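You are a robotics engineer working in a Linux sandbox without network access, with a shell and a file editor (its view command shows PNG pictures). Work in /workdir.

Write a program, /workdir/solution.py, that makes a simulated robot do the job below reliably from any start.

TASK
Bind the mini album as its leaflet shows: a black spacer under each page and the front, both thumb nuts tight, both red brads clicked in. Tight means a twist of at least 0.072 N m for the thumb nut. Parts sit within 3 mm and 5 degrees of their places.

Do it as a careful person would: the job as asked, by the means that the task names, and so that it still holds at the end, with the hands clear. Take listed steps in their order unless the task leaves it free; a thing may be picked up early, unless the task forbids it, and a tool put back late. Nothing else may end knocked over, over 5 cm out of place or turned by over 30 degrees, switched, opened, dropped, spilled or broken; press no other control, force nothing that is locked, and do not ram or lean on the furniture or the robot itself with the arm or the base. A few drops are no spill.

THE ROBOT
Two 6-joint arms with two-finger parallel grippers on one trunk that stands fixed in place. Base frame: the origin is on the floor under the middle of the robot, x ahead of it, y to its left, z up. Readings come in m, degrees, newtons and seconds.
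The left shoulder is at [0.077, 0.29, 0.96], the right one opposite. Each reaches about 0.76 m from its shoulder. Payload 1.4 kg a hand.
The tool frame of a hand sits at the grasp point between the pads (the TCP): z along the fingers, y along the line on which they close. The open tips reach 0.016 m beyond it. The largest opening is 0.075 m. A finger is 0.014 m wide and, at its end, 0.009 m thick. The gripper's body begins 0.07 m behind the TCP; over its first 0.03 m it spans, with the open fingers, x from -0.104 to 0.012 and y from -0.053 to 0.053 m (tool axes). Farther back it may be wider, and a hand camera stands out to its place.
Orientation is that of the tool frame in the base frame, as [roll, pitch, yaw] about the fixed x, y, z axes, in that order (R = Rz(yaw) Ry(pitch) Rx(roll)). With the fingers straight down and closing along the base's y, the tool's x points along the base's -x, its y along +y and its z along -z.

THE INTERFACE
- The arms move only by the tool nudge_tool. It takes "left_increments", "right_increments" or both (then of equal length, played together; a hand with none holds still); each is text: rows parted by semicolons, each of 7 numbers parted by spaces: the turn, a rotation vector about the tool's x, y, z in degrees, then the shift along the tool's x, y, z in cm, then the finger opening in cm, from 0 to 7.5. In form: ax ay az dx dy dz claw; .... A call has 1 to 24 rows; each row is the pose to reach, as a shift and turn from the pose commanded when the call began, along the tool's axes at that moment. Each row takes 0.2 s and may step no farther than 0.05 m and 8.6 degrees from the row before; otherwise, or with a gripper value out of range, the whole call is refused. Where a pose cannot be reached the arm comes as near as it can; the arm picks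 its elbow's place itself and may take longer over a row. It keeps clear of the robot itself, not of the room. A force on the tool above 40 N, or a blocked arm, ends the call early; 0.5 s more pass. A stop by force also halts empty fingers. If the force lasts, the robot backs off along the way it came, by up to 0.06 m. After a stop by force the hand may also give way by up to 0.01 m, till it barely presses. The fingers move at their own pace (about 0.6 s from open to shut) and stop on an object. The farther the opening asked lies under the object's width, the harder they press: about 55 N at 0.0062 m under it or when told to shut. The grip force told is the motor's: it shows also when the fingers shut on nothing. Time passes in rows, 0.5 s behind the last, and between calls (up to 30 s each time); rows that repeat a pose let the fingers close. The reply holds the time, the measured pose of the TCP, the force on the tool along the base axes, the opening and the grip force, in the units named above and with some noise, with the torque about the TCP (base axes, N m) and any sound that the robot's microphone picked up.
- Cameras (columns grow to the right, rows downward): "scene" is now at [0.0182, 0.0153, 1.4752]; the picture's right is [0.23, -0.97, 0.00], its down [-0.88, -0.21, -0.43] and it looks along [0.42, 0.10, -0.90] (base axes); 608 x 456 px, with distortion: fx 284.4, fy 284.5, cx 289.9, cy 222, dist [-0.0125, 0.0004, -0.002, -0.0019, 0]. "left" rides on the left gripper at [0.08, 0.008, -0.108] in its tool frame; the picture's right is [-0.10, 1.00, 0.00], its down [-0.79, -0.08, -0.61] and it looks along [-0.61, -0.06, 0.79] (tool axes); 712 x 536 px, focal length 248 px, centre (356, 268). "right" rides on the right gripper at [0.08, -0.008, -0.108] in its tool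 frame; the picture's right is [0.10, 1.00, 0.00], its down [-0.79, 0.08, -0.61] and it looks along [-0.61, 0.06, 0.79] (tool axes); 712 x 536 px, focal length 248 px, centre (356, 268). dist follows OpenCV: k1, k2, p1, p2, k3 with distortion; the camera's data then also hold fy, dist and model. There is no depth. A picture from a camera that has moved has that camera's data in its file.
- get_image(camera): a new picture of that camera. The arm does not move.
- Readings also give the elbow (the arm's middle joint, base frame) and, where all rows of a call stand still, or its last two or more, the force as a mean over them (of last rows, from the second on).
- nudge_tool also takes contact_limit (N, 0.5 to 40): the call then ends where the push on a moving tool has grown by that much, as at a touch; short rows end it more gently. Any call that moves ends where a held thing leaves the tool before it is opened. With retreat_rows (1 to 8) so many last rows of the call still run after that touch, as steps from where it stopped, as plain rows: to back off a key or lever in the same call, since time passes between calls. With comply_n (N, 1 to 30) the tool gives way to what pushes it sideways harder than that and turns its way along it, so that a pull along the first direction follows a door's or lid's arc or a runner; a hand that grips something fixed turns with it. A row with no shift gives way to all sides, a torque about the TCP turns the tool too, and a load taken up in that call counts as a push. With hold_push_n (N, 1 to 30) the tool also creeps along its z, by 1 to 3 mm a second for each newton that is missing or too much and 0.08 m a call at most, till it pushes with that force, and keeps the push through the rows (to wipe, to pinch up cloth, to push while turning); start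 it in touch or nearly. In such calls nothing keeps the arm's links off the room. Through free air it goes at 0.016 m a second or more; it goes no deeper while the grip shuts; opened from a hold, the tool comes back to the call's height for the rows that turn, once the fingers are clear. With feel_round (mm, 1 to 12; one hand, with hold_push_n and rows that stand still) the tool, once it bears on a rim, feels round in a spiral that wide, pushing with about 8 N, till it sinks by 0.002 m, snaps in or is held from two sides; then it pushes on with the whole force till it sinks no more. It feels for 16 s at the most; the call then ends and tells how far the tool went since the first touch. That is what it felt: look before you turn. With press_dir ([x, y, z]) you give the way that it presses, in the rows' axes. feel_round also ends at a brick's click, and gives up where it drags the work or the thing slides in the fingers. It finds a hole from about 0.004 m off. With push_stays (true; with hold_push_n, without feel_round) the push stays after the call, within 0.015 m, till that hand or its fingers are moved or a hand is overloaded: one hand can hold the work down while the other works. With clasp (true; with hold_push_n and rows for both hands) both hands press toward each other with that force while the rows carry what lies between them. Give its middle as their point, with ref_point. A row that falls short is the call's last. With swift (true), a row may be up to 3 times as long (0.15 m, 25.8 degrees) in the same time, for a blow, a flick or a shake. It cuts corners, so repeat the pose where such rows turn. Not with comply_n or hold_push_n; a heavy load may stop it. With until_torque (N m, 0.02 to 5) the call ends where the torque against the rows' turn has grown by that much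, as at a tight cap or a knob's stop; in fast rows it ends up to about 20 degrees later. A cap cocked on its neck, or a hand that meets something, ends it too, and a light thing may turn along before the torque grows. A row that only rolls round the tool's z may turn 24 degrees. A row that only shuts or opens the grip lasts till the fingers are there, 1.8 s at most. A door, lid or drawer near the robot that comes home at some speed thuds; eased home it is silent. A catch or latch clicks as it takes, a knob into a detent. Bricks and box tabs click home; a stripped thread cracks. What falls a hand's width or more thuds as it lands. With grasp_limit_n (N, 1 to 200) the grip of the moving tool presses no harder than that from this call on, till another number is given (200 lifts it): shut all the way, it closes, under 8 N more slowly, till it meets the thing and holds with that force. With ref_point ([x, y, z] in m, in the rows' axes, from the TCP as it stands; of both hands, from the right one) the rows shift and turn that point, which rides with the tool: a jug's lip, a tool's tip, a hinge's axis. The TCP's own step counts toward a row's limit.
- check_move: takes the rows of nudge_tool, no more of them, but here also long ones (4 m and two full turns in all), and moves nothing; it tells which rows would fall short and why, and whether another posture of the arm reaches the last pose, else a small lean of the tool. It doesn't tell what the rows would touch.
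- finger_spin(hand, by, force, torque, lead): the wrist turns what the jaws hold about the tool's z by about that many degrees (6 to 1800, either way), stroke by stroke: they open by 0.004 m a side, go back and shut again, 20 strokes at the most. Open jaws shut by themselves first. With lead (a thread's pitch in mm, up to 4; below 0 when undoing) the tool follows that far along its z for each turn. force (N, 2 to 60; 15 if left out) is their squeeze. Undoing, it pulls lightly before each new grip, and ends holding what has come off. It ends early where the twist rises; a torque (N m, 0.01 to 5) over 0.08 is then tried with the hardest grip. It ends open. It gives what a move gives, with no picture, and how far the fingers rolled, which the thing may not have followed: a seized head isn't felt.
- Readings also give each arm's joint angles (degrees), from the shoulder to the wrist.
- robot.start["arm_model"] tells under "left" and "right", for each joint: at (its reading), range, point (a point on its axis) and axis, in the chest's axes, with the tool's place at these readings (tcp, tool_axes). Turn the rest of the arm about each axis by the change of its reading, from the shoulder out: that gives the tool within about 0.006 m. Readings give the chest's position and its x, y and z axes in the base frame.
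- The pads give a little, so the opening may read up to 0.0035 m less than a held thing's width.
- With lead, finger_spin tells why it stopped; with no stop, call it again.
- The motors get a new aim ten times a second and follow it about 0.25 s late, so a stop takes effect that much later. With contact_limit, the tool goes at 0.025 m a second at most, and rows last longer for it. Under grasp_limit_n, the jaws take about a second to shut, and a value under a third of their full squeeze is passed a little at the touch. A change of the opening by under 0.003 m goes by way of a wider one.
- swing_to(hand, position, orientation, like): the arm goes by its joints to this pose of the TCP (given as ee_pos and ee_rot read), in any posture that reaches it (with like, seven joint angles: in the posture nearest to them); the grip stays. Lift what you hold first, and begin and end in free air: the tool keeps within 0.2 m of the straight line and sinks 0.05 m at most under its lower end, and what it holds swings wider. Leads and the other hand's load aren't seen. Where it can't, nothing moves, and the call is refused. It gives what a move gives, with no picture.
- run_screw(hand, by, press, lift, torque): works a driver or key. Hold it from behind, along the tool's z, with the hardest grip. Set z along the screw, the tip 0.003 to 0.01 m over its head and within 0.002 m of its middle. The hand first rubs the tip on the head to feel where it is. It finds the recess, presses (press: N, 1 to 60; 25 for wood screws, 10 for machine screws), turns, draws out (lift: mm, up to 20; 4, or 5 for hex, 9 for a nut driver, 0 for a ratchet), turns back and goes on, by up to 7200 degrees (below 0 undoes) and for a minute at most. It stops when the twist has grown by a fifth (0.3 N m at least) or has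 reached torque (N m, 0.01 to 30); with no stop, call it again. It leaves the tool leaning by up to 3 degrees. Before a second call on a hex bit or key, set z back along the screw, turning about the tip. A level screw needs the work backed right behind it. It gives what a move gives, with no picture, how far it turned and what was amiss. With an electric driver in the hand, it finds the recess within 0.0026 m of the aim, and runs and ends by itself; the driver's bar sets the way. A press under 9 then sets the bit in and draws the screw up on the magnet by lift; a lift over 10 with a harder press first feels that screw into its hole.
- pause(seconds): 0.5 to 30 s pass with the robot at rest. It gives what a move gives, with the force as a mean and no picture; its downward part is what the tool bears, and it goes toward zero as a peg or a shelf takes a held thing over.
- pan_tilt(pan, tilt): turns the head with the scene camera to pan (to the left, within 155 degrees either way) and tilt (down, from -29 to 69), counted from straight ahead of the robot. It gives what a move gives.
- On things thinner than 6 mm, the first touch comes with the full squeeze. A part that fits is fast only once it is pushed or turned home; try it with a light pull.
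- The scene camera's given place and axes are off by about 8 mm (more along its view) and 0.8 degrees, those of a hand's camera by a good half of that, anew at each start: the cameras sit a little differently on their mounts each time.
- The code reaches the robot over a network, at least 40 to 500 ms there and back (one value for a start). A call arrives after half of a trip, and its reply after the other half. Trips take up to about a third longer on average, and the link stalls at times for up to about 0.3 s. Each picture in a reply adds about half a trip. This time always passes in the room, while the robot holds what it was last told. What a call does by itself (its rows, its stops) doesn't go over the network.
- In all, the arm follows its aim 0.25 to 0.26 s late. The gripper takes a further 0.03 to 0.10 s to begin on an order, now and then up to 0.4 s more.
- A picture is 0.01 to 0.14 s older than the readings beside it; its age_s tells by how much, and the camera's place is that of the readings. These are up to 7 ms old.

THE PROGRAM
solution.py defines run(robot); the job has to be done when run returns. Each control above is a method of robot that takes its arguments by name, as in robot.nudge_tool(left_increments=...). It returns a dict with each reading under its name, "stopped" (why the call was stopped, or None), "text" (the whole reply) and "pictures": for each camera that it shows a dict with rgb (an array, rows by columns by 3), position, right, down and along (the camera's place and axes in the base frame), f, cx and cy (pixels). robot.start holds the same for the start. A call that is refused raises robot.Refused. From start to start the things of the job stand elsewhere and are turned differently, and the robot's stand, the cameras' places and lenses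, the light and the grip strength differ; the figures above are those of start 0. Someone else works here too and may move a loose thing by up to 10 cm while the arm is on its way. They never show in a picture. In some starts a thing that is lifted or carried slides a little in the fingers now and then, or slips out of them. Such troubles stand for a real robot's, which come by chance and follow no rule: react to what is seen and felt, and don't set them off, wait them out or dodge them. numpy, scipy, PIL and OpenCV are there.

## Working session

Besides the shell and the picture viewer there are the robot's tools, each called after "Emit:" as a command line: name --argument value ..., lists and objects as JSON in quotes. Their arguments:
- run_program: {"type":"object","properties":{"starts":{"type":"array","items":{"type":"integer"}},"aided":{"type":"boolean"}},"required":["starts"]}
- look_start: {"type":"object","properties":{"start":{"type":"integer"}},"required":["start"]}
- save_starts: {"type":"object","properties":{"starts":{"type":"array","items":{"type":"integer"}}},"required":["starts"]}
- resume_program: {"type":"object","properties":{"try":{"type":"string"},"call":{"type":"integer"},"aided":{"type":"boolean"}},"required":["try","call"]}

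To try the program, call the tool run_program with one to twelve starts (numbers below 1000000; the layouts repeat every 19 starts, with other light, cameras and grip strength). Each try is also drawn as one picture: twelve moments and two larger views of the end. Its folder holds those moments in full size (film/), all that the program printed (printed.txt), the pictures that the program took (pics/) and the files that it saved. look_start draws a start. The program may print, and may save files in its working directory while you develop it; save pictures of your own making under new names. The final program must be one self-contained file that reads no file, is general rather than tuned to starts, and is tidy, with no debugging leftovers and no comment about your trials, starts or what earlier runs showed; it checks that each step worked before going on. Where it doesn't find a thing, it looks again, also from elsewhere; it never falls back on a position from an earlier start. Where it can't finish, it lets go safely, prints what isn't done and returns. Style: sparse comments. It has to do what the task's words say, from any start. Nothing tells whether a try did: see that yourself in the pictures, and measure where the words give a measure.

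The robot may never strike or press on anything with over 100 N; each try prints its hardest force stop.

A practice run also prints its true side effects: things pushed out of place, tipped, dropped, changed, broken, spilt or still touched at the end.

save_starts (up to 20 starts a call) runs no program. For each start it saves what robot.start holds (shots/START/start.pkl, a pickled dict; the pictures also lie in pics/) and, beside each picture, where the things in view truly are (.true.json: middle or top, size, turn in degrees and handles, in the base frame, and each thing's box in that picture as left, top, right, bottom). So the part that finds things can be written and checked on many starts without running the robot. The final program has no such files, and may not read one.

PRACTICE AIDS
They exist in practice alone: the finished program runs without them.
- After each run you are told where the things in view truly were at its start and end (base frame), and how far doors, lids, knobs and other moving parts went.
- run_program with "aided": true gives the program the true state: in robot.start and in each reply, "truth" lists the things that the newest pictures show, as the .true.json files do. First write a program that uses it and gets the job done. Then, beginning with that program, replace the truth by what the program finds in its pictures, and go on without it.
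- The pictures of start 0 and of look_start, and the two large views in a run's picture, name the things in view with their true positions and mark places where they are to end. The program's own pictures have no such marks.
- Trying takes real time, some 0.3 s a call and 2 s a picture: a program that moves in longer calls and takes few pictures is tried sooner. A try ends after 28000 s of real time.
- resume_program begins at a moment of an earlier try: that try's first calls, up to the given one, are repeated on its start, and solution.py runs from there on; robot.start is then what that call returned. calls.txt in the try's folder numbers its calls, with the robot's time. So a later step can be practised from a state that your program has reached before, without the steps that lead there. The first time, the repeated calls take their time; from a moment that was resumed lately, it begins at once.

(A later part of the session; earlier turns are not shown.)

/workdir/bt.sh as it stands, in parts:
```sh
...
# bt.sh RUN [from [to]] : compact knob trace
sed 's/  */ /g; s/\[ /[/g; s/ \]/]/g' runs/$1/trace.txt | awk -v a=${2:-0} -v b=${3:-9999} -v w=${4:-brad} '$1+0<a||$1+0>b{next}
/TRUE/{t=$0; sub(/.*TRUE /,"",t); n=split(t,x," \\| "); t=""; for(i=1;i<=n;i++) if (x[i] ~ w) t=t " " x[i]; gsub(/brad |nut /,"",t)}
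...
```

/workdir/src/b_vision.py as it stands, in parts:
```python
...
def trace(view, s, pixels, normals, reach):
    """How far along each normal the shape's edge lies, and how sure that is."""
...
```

Emit:
run_program --starts '[56,57,58,59,60,61,62,63,64,65]' --aided true

```text
start 56: the program ran to its end; ended at 362 s after 217 calls; force stops 0; side effects: none; picture: runs/021_start56/film.png
truly, at the start (base frame, m): spacer strip middle [0.416, 0.146, 0.76], turned 45.0 degrees; album page middle [0.276, 0.138, 0.761], turned -129.0 degrees; spacer strip middle [0.45, 0.113, 0.76], turned 45.0 degrees; album page middle [0.602, -0.198, 0.761], turned 45.0 degrees; spacer strip middle [0.483, 0.08, 0.76], turned 45.0 degrees; album page middle [0.539, -0.134, 0.761], turned 45.0 degrees; spacer strip middle [0.516, 0.047, 0.76], turned 45.0 degrees; album page middle [0.206, 0.195, 0.761], turned -129.0 degrees; spacer strip middle [0.549, 0.014, 0.76], turned 45.0 degrees; album front middle [0.361, 0.24, 0.759], turned -53.0 degrees; thumb nut middle [0.574, -0.035, 0.752], turned -139.0 degrees; berry brad middle [0.675, -0.017, 0.757], turned -109.0 degrees; thumb nut middle [0.625, -0.064, 0.752], turned -159.0 degrees; berry brad middle [0.722, -0.034, 0.757], turned -109.0 degrees; cover rest middle [0.361, 0.24, 0.751], turned 37.0 degrees; page rest middle [0.241, 0.166, 0.751], turned -39.0 degrees
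truly, at the end (base frame, m): spacer strip middle [0.405, 0.02, 0.755], turned -38.0 degrees; album page middle [0.376, -0.027, 0.767], turned -45.0 degrees; spacer strip middle [0.391, -0.012, 0.762], turned -45.0 degrees; album page middle [0.377, -0.026, 0.773], turned -45.0 degrees; spacer strip middle [0.441, 0.046, 0.756], turned 4.0 degrees; album page middle [0.54, -0.133, 0.761], turned 43.0 degrees; spacer strip middle [0.391, -0.011, 0.768], turned -45.0 degrees; album page middle [0.206, 0.195, 0.761], turned -129.0 degrees; spacer strip middle [0.549, 0.014, 0.76], turned 45.0 degrees; album front middle [0.361, 0.24, 0.759], turned -53.0 degrees; thumb nut middle [0.574, -0.035, 0.752], turned -139.0 degrees; berry brad middle [0.675, -0.017, 0.757], turned -109.0 degrees; thumb nut middle [0.625, -0.064, 0.752], turned -159.0 degrees; berry brad middle [0.722, -0.034, 0.757], turned -109.0 degrees; red gift box right lid wing middle [0.205, 0.432, 0.746], turned to 0.0 degrees (shut 90.0, open 0.0); red gift box lid middle [0.14, 0.494, 0.746], turned to -0.0 degrees (shut 90.0, open 0.0)
truly, parts that move: red gift box right lid wing turns from 90 (shut) to 0 (open) degrees: 0 at the start, 0 to 0 on the way, 0 at the end; red gift box lid turns from 90 (shut) to 0 (open) degrees: -0 at the start, -0 to -0 on the way, -0 at the end
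DROP spacer 9 77.2
dropped
ok spacer 132.0
DROP blue 14 152.0
dropped
ok blue 199.7
DROP spacer 16 226.0
dropped
ok spacer 272.4
DROP red 6 298.6
dropped
ok red 357.1
The album is bound.

start 57: the program ran to its end; ended at 409 s after 209 calls; force stops 0; side effects: none; picture: runs/021_start57/film.png
truly, at the start (base frame, m): spacer strip middle [0.412, 0.16, 0.76], turned 38.0 degrees; album page middle [0.259, 0.115, 0.761], turned -143.0 degrees; spacer strip middle [0.441, 0.123, 0.76], turned 38.0 degrees; album page middle [0.59, -0.182, 0.761], turned 58.0 degrees; spacer strip middle [0.47, 0.086, 0.76], turned 38.0 degrees; album page middle [0.514, -0.134, 0.761], turned 58.0 degrees; spacer strip middle [0.498, 0.049, 0.76], turned 38.0 degrees; album page middle [0.206, 0.188, 0.761], turned -143.0 degrees; spacer strip middle [0.527, 0.012, 0.76], turned 38.0 degrees; album front middle [0.328, 0.275, 0.759], turned -45.0 degrees; thumb nut middle [0.578, -0.046, 0.752], turned -148.0 degrees; berry brad middle [0.624, -0.009, 0.757], turned -148.0 degrees; thumb nut middle [0.683, -0.138, 0.752], turned -134.0 degrees; berry brad middle [0.65, -0.052, 0.757], turned -148.0 degrees; page rest middle [0.233, 0.152, 0.751], turned -53.0 degrees; album back middle [0.377, -0.026, 0.778], turned -45.0 degrees
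truly, at the end (base frame, m): spacer strip middle [0.412, 0.159, 0.76], turned 38.0 degrees; album page middle [0.377, -0.026, 0.767], turned -45.0 degrees; spacer strip middle [0.391, -0.012, 0.762], turned -45.0 degrees; album page middle [0.376, -0.026, 0.773], turned -45.0 degrees; spacer strip middle [0.415, 0.026, 0.747], turned -37.0 degrees; album page middle [0.514, -0.134, 0.761], turned 58.0 degrees; spacer strip middle [0.456, 0.022, 0.76], turned 3.0 degrees; album page middle [0.206, 0.188, 0.761], turned -143.0 degrees; spacer strip middle [0.391, -0.012, 0.768], turned -45.0 degrees; album front middle [0.328, 0.275, 0.759], turned -45.0 degrees; thumb nut middle [0.578, -0.046, 0.752], turned -148.0 degrees; berry brad middle [0.624, -0.009, 0.757], turned -148.0 degrees; thumb nut middle [0.683, -0.138, 0.752], turned -134.0 degrees; berry brad middle [0.65, -0.052, 0.757], turned -148.0 degrees; red gift box right lid wing middle [0.205, 0.432, 0.746], turned to 0.0 degrees (shut 90.0, open 0.0); cover rest middle [0.328, 0.275, 0.751], turned 45.0 degrees
truly, parts that move: red gift box right lid wing turns from 90 (shut) to 0 (open) degrees: 0 at the start, 0 to 0 on the way, 0 at the end; red gift box right back ear turns from 90 (shut) to 0 (open) degrees: 0 at the start, 0 to 0 on the way, 0 at the end
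DROP spacer 7 94.0
dropped
ok spacer 148.2
DROP blue 9 176.4
dropped
ok blue 231.7
DROP spacer 15 254.4
dropped
ok spacer 305.9
DROP red 15 347.5
dropped
ok red 403.3
The album is bound.

start 58: the program ran to its end; ended at 610 s after 300 calls; force stops 0; side effects: none; picture: runs/021_start58/film.png
truly, at the start (base frame, m): spacer strip middle [0.414, 0.131, 0.76], turned 45.0 degrees; album page middle [0.276, 0.109, 0.761], turned -144.0 degrees; spacer strip middle [0.447, 0.098, 0.76], turned 45.0 degrees; album page middle [0.59, -0.218, 0.761], turned 53.0 degrees; spacer strip middle [0.481, 0.064, 0.76], turned 45.0 degrees; album page middle [0.518, -0.164, 0.761], turned 53.0 degrees; spacer strip middle [0.514, 0.031, 0.76], turned 45.0 degrees; album page middle [0.223, 0.181, 0.761], turned -144.0 degrees; spacer strip middle [0.547, -0.002, 0.76], turned 45.0 degrees; album front middle [0.321, 0.259, 0.759], turned -38.0 degrees; thumb nut middle [0.599, -0.039, 0.752], turned -105.0 degrees; berry brad middle [0.634, -0.072, 0.757], turned -131.0 degrees; thumb nut middle [0.59, -0.096, 0.752], turned -135.0 degrees; berry brad middle [0.671, -0.105, 0.757], turned -131.0 degrees; page rest middle [0.249, 0.145, 0.751], turned -54.0 degrees; album back middle [0.377, -0.026, 0.778], turned -45.0 degrees
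truly, at the end (base frame, m): spacer strip middle [0.401, 0.025, 0.751], turned -45.0 degrees; album page middle [0.362, 0.014, 0.77], turned -49.0 degrees; spacer strip middle [0.377, 0.027, 0.765], turned -49.0 degrees; album page middle [0.376, -0.021, 0.774], turned -45.0 degrees; spacer strip middle [0.419, 0.019, 0.747], turned -40.0 degrees; album page middle [0.518, -0.164, 0.761], turned 53.0 degrees; spacer strip middle [0.377, 0.027, 0.771], turned -49.0 degrees; album page middle [0.223, 0.181, 0.761], turned -144.0 degrees; spacer strip middle [0.547, -0.002, 0.76], turned 45.0 degrees; album front middle [0.321, 0.259, 0.759], turned -38.0 degrees; thumb nut middle [0.599, -0.039, 0.752], turned -105.0 degrees; berry brad middle [0.634, -0.072, 0.757], turned -131.0 degrees; thumb nut middle [0.59, -0.096, 0.752], turned -135.0 degrees; berry brad middle [0.671, -0.105, 0.757], turned -131.0 degrees; red gift box right lid wing middle [0.205, 0.432, 0.746], turned to 0.0 degrees (shut 90.0, open 0.0); cover rest middle [0.321, 0.259, 0.751], turned 52.0 degrees
truly, parts that move: red gift box right lid wing turns from 90 (shut) to 0 (open) degrees: 0 at the start, 0 to 0 on the way, 0 at the end
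DROP spacer 13 76.5
dropped
ok spacer 135.5
DROP blue 14 157.0
dropped
ok blue 401.6
DROP spacer 16 422.6
dropped
ok spacer 484.1
DROP red 16 508.3
dropped
ok red 603.9
The album is bound.

start 59: the program ran to its end; ended at 442 s after 282 calls; force stops 0; side effects: none; picture: runs/021_start59/film.png
truly, at the start (base frame, m): spacer strip middle [0.404, 0.128, 0.76], turned 45.0 degrees; album page middle [0.282, 0.093, 0.761], turned -135.0 degrees; spacer strip middle [0.437, 0.095, 0.76], turned 45.0 degrees; album page middle [0.585, -0.208, 0.761], turned 52.0 degrees; spacer strip middle [0.47, 0.062, 0.76], turned 45.0 degrees; album page middle [0.514, -0.153, 0.761], turned 52.0 degrees; spacer strip middle [0.504, 0.029, 0.76], turned 45.0 degrees; album page middle [0.219, 0.157, 0.761], turned -135.0 degrees; spacer strip middle [0.537, -0.004, 0.76], turned 45.0 degrees; album front middle [0.327, 0.229, 0.759], turned -29.0 degrees; thumb nut middle [0.619, -0.065, 0.752], turned -148.0 degrees; berry brad middle [0.635, -0.006, 0.757], turned -140.0 degrees; thumb nut middle [0.646, -0.097, 0.752], turned -113.0 degrees; berry brad middle [0.667, -0.044, 0.757], turned -140.0 degrees; page rest middle [0.25, 0.125, 0.751], turned -45.0 degrees; album back middle [0.377, -0.026, 0.778], turned -45.0 degrees
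truly, at the end (base frame, m): spacer strip middle [0.402, 0.129, 0.76], turned 45.0 degrees; album page middle [0.376, -0.027, 0.77], turned -45.0 degrees; spacer strip middle [0.436, 0.096, 0.76], turned 45.0 degrees; album page middle [0.585, -0.208, 0.761], turned 52.0 degrees; spacer strip middle [0.391, -0.012, 0.762], turned -45.0 degrees; album page middle [0.514, -0.153, 0.761], turned 52.0 degrees; spacer strip middle [0.503, 0.03, 0.76], turned 46.0 degrees; album page middle [0.219, 0.157, 0.761], turned -135.0 degrees; spacer strip middle [0.412, -0.063, 0.766], turned -65.0 degrees; album front middle [0.327, 0.229, 0.759], turned -29.0 degrees; thumb nut middle [0.619, -0.065, 0.752], turned -148.0 degrees; berry brad middle [0.635, -0.006, 0.757], turned -140.0 degrees; thumb nut middle [0.646, -0.097, 0.752], turned -113.0 degrees; berry brad middle [0.667, -0.044, 0.757], turned -140.0 degrees; red gift box right lid wing middle [0.205, 0.432, 0.746], turned to 0.0 degrees (shut 90.0, open 0.0); red gift box lid middle [0.14, 0.493, 0.746], turned to -0.0 degrees (shut 90.0, open 0.0)
truly, parts that move: red gift box right lid wing turns from 90 (shut) to 0 (open) degrees: 0 at the start, 0 to 0 on the way, 0 at the end; red gift box right back ear turns from 90 (shut) to 0 (open) degrees: 0 at the start, 0 to 0 on the way, 0 at the end; red gift box lid turns from 90 (shut) to 0 (open) degrees: -0 at the start, -0 to -0 on the way, -0 at the end
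DROP spacer 18 82.8
dropped
ok spacer 152.9
DROP blue 8 175.7
dropped
something is in the way of the fingers
something is in the way of the fingers
the left arm was stopped: stopped in row 7 (left hand): the held thing left the tool; the commanded pose is now the measured one
the blue is not fitted
Not done: blue, spacer, red

start 60: the program ran to its end; ended at 377 s after 268 calls; force stops 0; side effects: none; picture: runs/021_start60/film.png
truly, at the start (base frame, m): spacer strip middle [0.411, 0.158, 0.76], turned 40.0 degrees; album page middle [0.268, 0.111, 0.761], turned -138.0 degrees; spacer strip middle [0.441, 0.122, 0.76], turned 40.0 degrees; album page middle [0.556, -0.195, 0.761], turned 50.0 degrees; spacer strip middle [0.471, 0.086, 0.76], turned 40.0 degrees; album page middle [0.487, -0.137, 0.761], turned 50.0 degrees; spacer strip middle [0.501, 0.05, 0.76], turned 40.0 degrees; album page middle [0.208, 0.178, 0.761], turned -138.0 degrees; spacer strip middle [0.532, 0.014, 0.76], turned 40.0 degrees; album front middle [0.3, 0.264, 0.759], turned -51.0 degrees; thumb nut middle [0.592, -0.1, 0.752], turned -112.0 degrees; berry brad middle [0.637, -0.021, 0.757], turned -139.0 degrees; thumb nut middle [0.652, -0.123, 0.752], turned -115.0 degrees; berry brad middle [0.67, -0.059, 0.757], turned -139.0 degrees; page rest middle [0.238, 0.144, 0.751], turned -48.0 degrees; cover rest middle [0.3, 0.264, 0.751], turned 39.0 degrees
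truly, at the end (base frame, m): spacer strip middle [0.411, 0.158, 0.76], turned 40.0 degrees; album page middle [0.376, -0.026, 0.769], turned -45.0 degrees; spacer strip middle [0.441, 0.122, 0.76], turned 40.0 degrees; album page middle [0.556, -0.195, 0.761], turned 50.0 degrees; spacer strip middle [0.391, -0.012, 0.765], turned -46.0 degrees; album page middle [0.487, -0.137, 0.761], turned 50.0 degrees; spacer strip middle [0.434, 0.008, 0.756], turned -14.0 degrees; album page middle [0.208, 0.178, 0.761], turned -138.0 degrees; spacer strip middle [0.532, 0.014, 0.76], turned 40.0 degrees; album front middle [0.3, 0.264, 0.759], turned -51.0 degrees; thumb nut middle [0.592, -0.1, 0.752], turned -112.0 degrees; berry brad middle [0.637, -0.021, 0.757], turned -139.0 degrees; thumb nut middle [0.652, -0.123, 0.752], turned -115.0 degrees; berry brad middle [0.67, -0.059, 0.757], turned -139.0 degrees; red gift box right lid wing middle [0.205, 0.432, 0.746], turned to 0.0 degrees (shut 90.0, open 0.0); cover rest middle [0.3, 0.264, 0.751], turned 39.0 degrees
truly, parts that move: red gift box right lid wing turns from 90 (shut) to 0 (open) degrees: 0 at the start, 0 to 0 on the way, 0 at the end
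DROP spacer 11 79.1
dropped
ok spacer 130.5
DROP blue 16 152.8
dropped
the blue is not fitted
Not done: blue, spacer, red

start 61: the program ran to its end; ended at 359 s after 199 calls; force stops 0; side effects: none; picture: runs/021_start61/film.png
truly, at the start (base frame, m): spacer strip middle [0.398, 0.142, 0.76], turned 51.0 degrees; album page middle [0.276, 0.13, 0.761], turned -129.0 degrees; spacer strip middle [0.434, 0.112, 0.76], turned 51.0 degrees; album page middle [0.574, -0.19, 0.761], turned 41.0 degrees; spacer strip middle [0.471, 0.083, 0.76], turned 51.0 degrees; album page middle [0.514, -0.122, 0.761], turned 41.0 degrees; spacer strip middle [0.507, 0.053, 0.76], turned 51.0 degrees; album page middle [0.206, 0.187, 0.761], turned -129.0 degrees; spacer strip middle [0.543, 0.023, 0.76], turned 51.0 degrees; album front middle [0.33, 0.281, 0.759], turned -74.0 degrees; thumb nut middle [0.582, -0.061, 0.752], turned -139.0 degrees; berry brad middle [0.617, 0.001, 0.757], turned -145.0 degrees; thumb nut middle [0.679, -0.113, 0.752], turned -117.0 degrees; berry brad middle [0.646, -0.04, 0.757], turned -145.0 degrees; page rest middle [0.241, 0.158, 0.751], turned -39.0 degrees; album back middle [0.377, -0.026, 0.778], turned -45.0 degrees
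truly, at the end (base frame, m): spacer strip middle [0.391, -0.012, 0.768], turned -46.0 degrees; album page middle [0.375, -0.026, 0.767], turned -45.0 degrees; spacer strip middle [0.39, -0.012, 0.762], turned -45.0 degrees; album page middle [0.376, -0.025, 0.773], turned -45.0 degrees; spacer strip middle [0.471, 0.083, 0.76], turned 51.0 degrees; album page middle [0.514, -0.122, 0.761], turned 42.0 degrees; spacer strip middle [0.435, 0.023, 0.753], turned -15.0 degrees; album page middle [0.206, 0.187, 0.761], turned -129.0 degrees; spacer strip middle [0.463, -0.003, 0.753], turned -15.0 degrees; album front middle [0.33, 0.281, 0.759], turned -74.0 degrees; thumb nut middle [0.582, -0.061, 0.752], turned -139.0 degrees; berry brad middle [0.617, 0.001, 0.757], turned -145.0 degrees; thumb nut middle [0.679, -0.113, 0.752], turned -117.0 degrees; berry brad middle [0.646, -0.04, 0.757], turned -145.0 degrees; red gift box right lid wing middle [0.205, 0.432, 0.746], turned to 0.0 degrees (shut 90.0, open 0.0); cover rest middle [0.33, 0.281, 0.751], turned 16.0 degrees
truly, parts that move: red gift box right lid wing turns from 90 (shut) to 0 (open) degrees: 0 at the start, 0 to 0 on the way, 0 at the end; red gift box right back ear turns from 90 (shut) to 0 (open) degrees: 0 at the start, 0 to 0 on the way, 0 at the end
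DROP spacer 9 81.9
dropped
ok spacer 132.6
DROP blue 7 155.0
dropped
ok blue 205.7
DROP spacer 11 229.7
dropped
ok spacer 281.8
DROP red 15 309.2
dropped
ok red 353.6
The album is bound.

start 62: the program ran to its end; ended at 610 s after 416 calls; force stops 0; side effects: none; picture: runs/021_start62/film.png
truly, at the start (base frame, m): spacer strip middle [0.427, 0.142, 0.76], turned 48.0 degrees; album page middle [0.282, 0.1, 0.761], turned -126.0 degrees; spacer strip middle [0.461, 0.11, 0.76], turned 48.0 degrees; album page middle [0.591, -0.221, 0.761], turned 40.0 degrees; spacer strip middle [0.496, 0.078, 0.76], turned 48.0 degrees; album page middle [0.534, -0.151, 0.761], turned 40.0 degrees; spacer strip middle [0.531, 0.047, 0.76], turned 48.0 degrees; album page middle [0.209, 0.152, 0.761], turned -126.0 degrees; spacer strip middle [0.566, 0.015, 0.76], turned 48.0 degrees; album front middle [0.327, 0.228, 0.759], turned -44.0 degrees; thumb nut middle [0.506, -0.051, 0.752], turned -121.0 degrees; berry brad middle [0.689, -0.055, 0.757], turned -141.0 degrees; thumb nut middle [0.678, -0.125, 0.752], turned -127.0 degrees; berry brad middle [0.721, -0.094, 0.757], turned -141.0 degrees; page rest middle [0.245, 0.126, 0.751], turned -36.0 degrees; album back middle [0.377, -0.026, 0.778], turned -45.0 degrees
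truly, at the end (base frame, m): spacer strip middle [0.383, -0.019, 0.771], turned -45.0 degrees; album page middle [0.377, -0.027, 0.767], turned -45.0 degrees; album page middle [0.377, -0.027, 0.778], turned -45.0 degrees; spacer strip middle [0.449, 0.026, 0.749], turned -10.0 degrees; album page middle [0.534, -0.152, 0.761], turned 39.0 degrees; spacer strip middle [0.391, -0.012, 0.772], turned -45.0 degrees; album page middle [0.209, 0.152, 0.761], turned -126.0 degrees; spacer strip middle [0.566, 0.015, 0.76], turned 48.0 degrees; album front middle [0.327, 0.228, 0.759], turned -44.0 degrees; thumb nut middle [0.506, -0.051, 0.752], turned -121.0 degrees; berry brad middle [0.689, -0.055, 0.757], turned -141.0 degrees; thumb nut middle [0.678, -0.125, 0.752], turned -127.0 degrees; berry brad middle [0.721, -0.094, 0.757], turned -141.0 degrees; red gift box right lid wing middle [0.205, 0.432, 0.746], turned to 0.0 degrees (shut 90.0, open 0.0); cover rest middle [0.327, 0.228, 0.751], turned 46.0 degrees; red gift box lid middle [0.14, 0.494, 0.746], turned to -0.0 degrees (shut 90.0, open 0.0)
truly, parts that move: red gift box right lid wing turns from 90 (shut) to 0 (open) degrees: 0 at the start, 0 to 0 on the way, 0 at the end; red gift box right inner wall turns from 90 (shut) to 0 (open) degrees: 0 at the start, 0 to 0 on the way, 0 at the end; red gift box lid turns from 90 (shut) to 0 (open) degrees: -0 at the start, -0 to -0 on the way, -0 at the end
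DROP spacer 9 87.9
dropped
ok spacer 137.8
DROP blue 11 158.5
dropped
ok blue 205.1
DROP spacer 18 226.5
dropped
a pose is out of reach
ok spacer 307.2
DROP red 9 331.1
dropped
the red is not fitted
Not done: red

start 63: the program ran to its end; ended at 901 s after 464 calls; force stops 0; side effects: album spacer2 is still touched; picture: runs/021_start63/film.png
truly, at the start (base frame, m): spacer strip middle [0.42, 0.136, 0.76], turned 45.0 degrees; album page middle [0.266, 0.115, 0.761], turned -136.0 degrees; spacer strip middle [0.453, 0.103, 0.76], turned 45.0 degrees; album page middle [0.572, -0.21, 0.761], turned 42.0 degrees; spacer strip middle [0.487, 0.069, 0.76], turned 45.0 degrees; album page middle [0.511, -0.143, 0.761], turned 42.0 degrees; spacer strip middle [0.52, 0.036, 0.76], turned 45.0 degrees; album page middle [0.203, 0.18, 0.761], turned -136.0 degrees; spacer strip middle [0.553, 0.003, 0.76], turned 45.0 degrees; album front middle [0.343, 0.235, 0.759], turned -54.0 degrees; thumb nut middle [0.599, -0.056, 0.752], turned -131.0 degrees; thumb nut middle [0.626, 0.015, 0.752], turned -122.0 degrees; page rest middle [0.234, 0.147, 0.751], turned -46.0 degrees; cover rest middle [0.343, 0.235, 0.751], turned 36.0 degrees; album back middle [0.377, -0.026, 0.778], turned -45.0 degrees; spacer rest middle [0.487, 0.069, 0.751], turned -45.0 degrees
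truly, at the end (base frame, m): spacer strip middle [0.451, -0.08, 0.764], turned -75.0 degrees; album page middle [0.373, -0.023, 0.767], turned -43.0 degrees; spacer strip middle [0.393, -0.017, 0.796], turned -45.0 degrees; album page middle [0.572, -0.211, 0.761], turned 43.0 degrees; spacer strip middle [0.389, -0.013, 0.771], turned -40.0 degrees; album page middle [0.512, -0.145, 0.761], turned 43.0 degrees; spacer strip middle [0.474, 0.017, 0.76], turned 15.0 degrees; album page middle [0.203, 0.18, 0.761], turned -136.0 degrees; spacer strip middle [0.553, 0.003, 0.76], turned 45.0 degrees; album front middle [0.343, 0.235, 0.759], turned -54.0 degrees; thumb nut middle [0.599, -0.056, 0.752], turned -131.0 degrees; thumb nut middle [0.626, 0.015, 0.752], turned -122.0 degrees; album back middle [0.431, -0.086, 0.781], turned -75.0 degrees; spacer rest middle [0.487, 0.069, 0.751], turned -45.0 degrees; page rest middle [0.234, 0.147, 0.751], turned -46.0 degrees; page rest middle [0.542, -0.178, 0.751], turned -48.0 degrees
truly, parts that move: red gift box right lid wing turns from 90 (shut) to 0 (open) degrees: 0 at the start, 0 to 0 on the way, 0 at the end; red gift box lid turns from 90 (shut) to 0 (open) degrees: -0 at the start, -0 to -0 on the way, -0 at the end; red gift box tuck flap turns from 90 (shut) to 0 (open) degrees: -0 at the start, -0 to -0 on the way, -0 at the end
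DROP spacer 6 78.1
dropped
ok spacer 126.9
DROP blue 12 146.5
dropped
something is in the way of the fingers
something is in the way of the fingers
something is in the way of the fingers
the blue does not go down the posts
the blue does not go down the posts
ok blue 844.3
DROP spacer 18 865.3
dropped
cap; left 2

start 64: the program ran to its end; ended at 901 s after 455 calls; force stops 0; side effects: none; picture: runs/021_start64/film.png
truly, at the start (base frame, m): spacer strip middle [0.422, 0.133, 0.76], turned 48.0 degrees; album page middle [0.257, 0.102, 0.761], turned -153.0 degrees; spacer strip middle [0.458, 0.102, 0.76], turned 48.0 degrees; album page middle [0.579, -0.232, 0.761], turned 46.0 degrees; spacer strip middle [0.493, 0.071, 0.76], turned 48.0 degrees; album page middle [0.514, -0.169, 0.761], turned 46.0 degrees; spacer strip middle [0.528, 0.04, 0.76], turned 48.0 degrees; album page middle [0.217, 0.183, 0.761], turned -153.0 degrees; spacer strip middle [0.563, 0.008, 0.76], turned 48.0 degrees; album front middle [0.339, 0.239, 0.759], turned -36.0 degrees; thumb nut middle [0.486, -0.093, 0.752], turned -125.0 degrees; berry brad middle [0.679, -0.069, 0.757], turned -114.0 degrees; thumb nut middle [0.608, -0.128, 0.752], turned -150.0 degrees; berry brad middle [0.724, -0.09, 0.757], turned -114.0 degrees; page rest middle [0.237, 0.142, 0.751], turned -63.0 degrees; cover rest middle [0.339, 0.239, 0.751], turned 54.0 degrees
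truly, at the end (base frame, m): spacer strip middle [0.385, -0.02, 0.774], turned -45.0 degrees; album page middle [0.377, -0.027, 0.767], turned -45.0 degrees; spacer strip middle [0.392, -0.012, 0.768], turned -45.0 degrees; album page middle [0.579, -0.232, 0.761], turned 46.0 degrees; spacer strip middle [0.391, -0.012, 0.762], turned -45.0 degrees; album page middle [0.514, -0.169, 0.761], turned 46.0 degrees; spacer strip middle [0.391, -0.012, 0.772], turned -45.0 degrees; album page middle [0.207, 0.196, 0.761], turned -152.0 degrees; spacer strip middle [0.391, -0.012, 0.776], turned -45.0 degrees; album front middle [0.339, 0.239, 0.759], turned -36.0 degrees; thumb nut middle [0.486, -0.093, 0.752], turned -125.0 degrees; thumb nut middle [0.608, -0.128, 0.752], turned -150.0 degrees; red gift box right lid wing middle [0.205, 0.432, 0.746], turned to 0.0 degrees (shut 90.0, open 0.0); cover rest middle [0.339, 0.239, 0.751], turned 54.0 degrees; red gift box lid middle [0.14, 0.494, 0.746], turned to -0.0 degrees (shut 90.0, open 0.0); red gift box tuck flap middle [0.19, 0.543, 0.746], turned to -0.0 degrees (shut 90.0, open 0.0)
truly, parts that move: red gift box right lid wing turns from 90 (shut) to 0 (open) degrees: 0 at the start, 0 to 0 on the way, 0 at the end; red gift box right back ear turns from 90 (shut) to 0 (open) degrees: 0 at the start, 0 to 0 on the way, 0 at the end; red gift box lid turns from 90 (shut) to 0 (open) degrees: -0 at the start, -0 to -0 on the way, -0 at the end; red gift box tuck flap turns from 90 (shut) to 0 (open) degrees: -0 at the start, -0 to -0 on the way, -0 at the end; red gift box right inner wall turns from 90 (shut) to 0 (open) degrees: 0 at the start, 0 to 0 on the way, 0 at the end
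DROP spacer 16 92.8
dropped
ok spacer 189.7
DROP blue 9 219.7
dropped
something is in the way of the fingers
something is in the way of the fingers
something is in the way of the fingers
ok blue 480.5
DROP spacer 18 510.3
dropped
a pose is out of reach
cap; left 2

start 65: the program ran to its end; ended at 635 s after 431 calls; force stops 0; side effects: none; picture: runs/021_start65/film.png
truly, at the start (base frame, m): spacer strip middle [0.428, 0.125, 0.76], turned 45.0 degrees; album page middle [0.272, 0.127, 0.761], turned -137.0 degrees; spacer strip middle [0.461, 0.092, 0.76], turned 45.0 degrees; album page middle [0.572, -0.208, 0.761], turned 45.0 degrees; spacer strip middle [0.495, 0.059, 0.76], turned 45.0 degrees; album page middle [0.509, -0.144, 0.761], turned 45.0 degrees; spacer strip middle [0.528, 0.026, 0.76], turned 45.0 degrees; album page middle [0.211, 0.193, 0.761], turned -137.0 degrees; spacer strip middle [0.561, -0.008, 0.76], turned 45.0 degrees; album front middle [0.36, 0.218, 0.759], turned -37.0 degrees; thumb nut middle [0.599, -0.069, 0.752], turned -115.0 degrees; berry brad middle [0.656, -0.053, 0.757], turned -129.0 degrees; thumb nut middle [0.664, -0.159, 0.752], turned -146.0 degrees; berry brad middle [0.694, -0.085, 0.757], turned -129.0 degrees; page rest middle [0.242, 0.16, 0.751], turned -47.0 degrees; album back middle [0.377, -0.026, 0.778], turned -45.0 degrees
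truly, at the end (base frame, m): spacer strip middle [0.391, -0.012, 0.762], turned -45.0 degrees; album page middle [0.376, -0.026, 0.767], turned -45.0 degrees; spacer strip middle [0.402, 0.021, 0.767], turned 7.0 degrees; album page middle [0.376, -0.026, 0.775], turned -45.0 degrees; spacer strip middle [0.428, 0.045, 0.747], turned -29.0 degrees; album page middle [0.509, -0.144, 0.761], turned 45.0 degrees; spacer strip middle [0.391, -0.012, 0.771], turned -45.0 degrees; album page middle [0.211, 0.193, 0.761], turned -137.0 degrees; spacer strip middle [0.561, -0.007, 0.76], turned 45.0 degrees; album front middle [0.36, 0.218, 0.759], turned -37.0 degrees; thumb nut middle [0.599, -0.069, 0.752], turned -115.0 degrees; berry brad middle [0.656, -0.053, 0.757], turned -129.0 degrees; thumb nut middle [0.664, -0.159, 0.752], turned -146.0 degrees; berry brad middle [0.694, -0.085, 0.757], turned -129.0 degrees; red gift box right lid wing middle [0.205, 0.432, 0.746], turned to 0.0 degrees (shut 90.0, open 0.0); red gift box lid middle [0.14, 0.494, 0.746], turned to -0.0 degrees (shut 90.0, open 0.0)
truly, parts that move: red gift box right lid wing turns from 90 (shut) to 0 (open) degrees: 0 at the start, 0 to 0 on the way, 0 at the end; red gift box lid turns from 90 (shut) to 0 (open) degrees: -0 at the start, -0 to -0 on the way, -0 at the end; red gift box right inner wall turns from 90 (shut) to 0 (open) degrees: 0 at the start, 0 to 0 on the way, 0 at the end; red gift box right wall top turns from 90 (shut) to 0 (open) degrees: -0 at the start, -0 to -0 on the way, -0 at the end; red gift box tuck flap turns from 90 (shut) to 0 (open) degrees: -0 at the start, -0 to -0 on the way, -0 at the end
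DROP spacer 15 85.5
dropped
ok spacer 141.9
DROP blue 18 165.3
dropped
ok blue 214.2
DROP spacer 16 259.4
dropped
ok spacer 382.1
DROP red 18 408.6
dropped
the red is not fitted
Not done: red
```

```bash
cd /workdir; cat > dr.sh <<'E'
#!/bin/bash
# dr.sh RUN from to : compact drop-recovery trace
sed 's/  */ /g; s/\[ /[/g; s/ \]/]/g' runs/$1/trace.txt | awk -v a=$2 -v b=$3 '$1+0<a||$1+0>b{next}
/TRUE/{t=$0; sub(/.*TRUE/,"",t); split(t,z,/[][ ]+/); if((z[3]-x)^2+(z[4]-y)^2>6){print; x=z[3]; y=z[4]}; next}
/ o[0-9]+ /{o=$2}
/ go ->/{g=$0; sub(/.*off /,"",g); sub(/\] .*F/,"] F",g); sub(/ w .*/,"",g)}
/grip ->/{if($0!~/f 0\.[0-9]$/ || $5<3) print $0, "|", g; next}
/====.*DROP|plan|find ->|seated|bind TROUBLE|take -> T/{print}
/sight ->/{print $0, o}' | cut -c1-125
E
chmod +x dr.sh; ./dr.sh 021_start58 157 260 | head -30; echo; ./dr.sh 021_start63 146 330 | head -44
```

```text
 157 grip -> w 0.0 f 38.8 | 
 157 ==== DROP blue 14
 157 bind TROUBLE dropped
 169 find -> [333.6 -11.8 774.] yaw -69.5 lean 0.0
 169 plan -> blue cost 14 right grip [15. -0. 12.] tilt 10
 173 sight -> True [338.5 -5.5 765.7] yaw -69.7 lean 8.6 o030
 175 sight -> True [338.4 -5.6 766.] yaw -70.0 lean 9.0 o031
 180 grip -> w 57.4 f 52.2 | [-0.61 -0.31 0.47] F [-0.3, -0.5, 1.1]
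 180 take -> True
 185 TRUE back [-0. 8.5 22.] y-44 t4
 200 TRUE back [-1.4 11.3 21.] y-45 t1
 231 TRUE back [-0. 8.5 20.] y-46 t3

 146 grip -> w 0.3 f 39.7 | 
 146 ==== DROP blue 12
 146 bind TROUBLE dropped
 150 find -> [318.3 20.5 777.7] yaw -77.4 lean 0.0
 150 plan -> blue cost 17 left grip [-20. 0. 12.] tilt 30
 154 sight -> True [319.5 18.6 777.9] yaw -77.7 lean 5.6 o028
 156 sight -> True [319.7 18.3 778.1] yaw -77.7 lean 5.8 o029
 163 grip -> w 0.2 f 49.0 | [1.43 -0.94 1.23] F [1.6, -1.2, 0.4]
 164 plan -> blue cost 17 left grip [-20. 0. 12.] tilt 30
 166 TRUE back [2.8 -9.9 21.] y-55 t3
 166 sight -> True [291.8 31.2 769.4] yaw -132.3 lean 17.7 o030
 166 plan -> blue cost 6 left grip [-3. 0. 12.] tilt 10
 173 sight -> True [292.4 31.9 768.9] yaw -132.4 lean 17.7 o031
 174 sight -> True [291.8 31. 769.8] yaw -132.5 lean 17.9 o032
 179 bind TROUBLE something is in the way of the fingers
 182 plan -> blue cost 8 left grip [-4. 0. 13.] tilt 15
 183 sight -> True [296.8 25.1 770.9] yaw -135.2 lean 20.9 o033
 186 sight -> True [297. 24.7 771.3] yaw -135.0 lean 21.1 o034
 189 bind TROUBLE something is in the way of the fingers
 192 plan -> blue cost 6 left grip [-3. 0. 12.] tilt 10
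 193 sight -> True [298.6 24.5 771.5] yaw -134.0 lean 22.2 o035
 195 sight -> True [298.6 24. 772.] yaw -133.9 lean 22.1 o036
 198 bind TROUBLE something is in the way of the fingers
 201 plan -> blue cost 10 left grip [-5. 0. 13.] tilt 20
 202 sight -> True [311.2 8.1 778.9] yaw -130.8 lean 17.1 o037
 204 sight -> True [311.4 8. 779.] yaw -130.7 lean 17.3 o038
 209 grip -> w 56.7 f 51.1 | [-0.52 0.96 0.89] F [-1.2, -0.2, 1.3]
 209 take -> True
 230 TRUE back [5.7 -9.9 21.] y-55 t2
 261 TRUE back [8.5 -8.5 21.] y-55 t3
 292 TRUE back [11.3 -8.5 21.] y-54 t3
```

```bash
cd /workdir && wc -l src/*.py && cat build.sh && cat x4.py x3.py && ls runs | tail -15
```

```text
   89 src/a_geom.py
  416 src/b_vision.py
  299 src/c_motion.py
  542 src/d_task.py
  356 src/e_knobs.py
  169 src/z_debug.py
 1871 total
#!/bin/bash
# build.sh dev|final
cd /workdir
if [ "$1" = final ]; then cat src/[a-y]_*.py > solution.py; else cat src/[a-z]_*.py $2 > solution.py; fi
python3 -m py_compile solution.py && wc -l solution.py

def _patch(job, start):
    _S['cap'] = 900
    rng = np.random.default_rng(int(abs(start['left_ee_pos'][0]) * 1e4 + abs(start['right_ee_pos'][1]) * 1e5))
    job.todo = job.todo[:4]
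    thread0 = job.thread
    def thread(arm, sheet, goal):
        if getattr(sheet, 'dropped', False): return thread0(arm, sheet, goal)
        sheet.dropped = True
        arm.rise(job.album[2, 3] + 68 * MM)
        end = moved(goal, job.album[:3, :3] @ (0, (-12 if sheet.strip else -22) * MM, 0)) @ inv(arm.held); end[2, 3] = arm.tool()[2, 3]
        k = rng.integers(6, 19); arm.go(between(arm.tool(), end, 20)[k], tries=1)
        arm.grip(sheet.width + 12 * MM); arm.grip(0)
        print('DROP', sheet.name, k, _S['t']); _p('==== DROP', sheet.name, k)
        raise Trouble('dropped')
    job.thread = thread
    fit0 = job.fit_part
    def fit_part(part):
        fit0(part); print('ok', part.name, _S['t'])
    job.fit_part = fit_part
    _S['watch'] = ('album back',)

def _patch(job, start):
    _S['cap'] = 2600
020_start50
020_start51
020_start52
020_start53
020_start55
021_start56
021_start57
021_start58
021_start59
021_start60
021_start61
021_start62
021_start63
021_start64
021_start65
```

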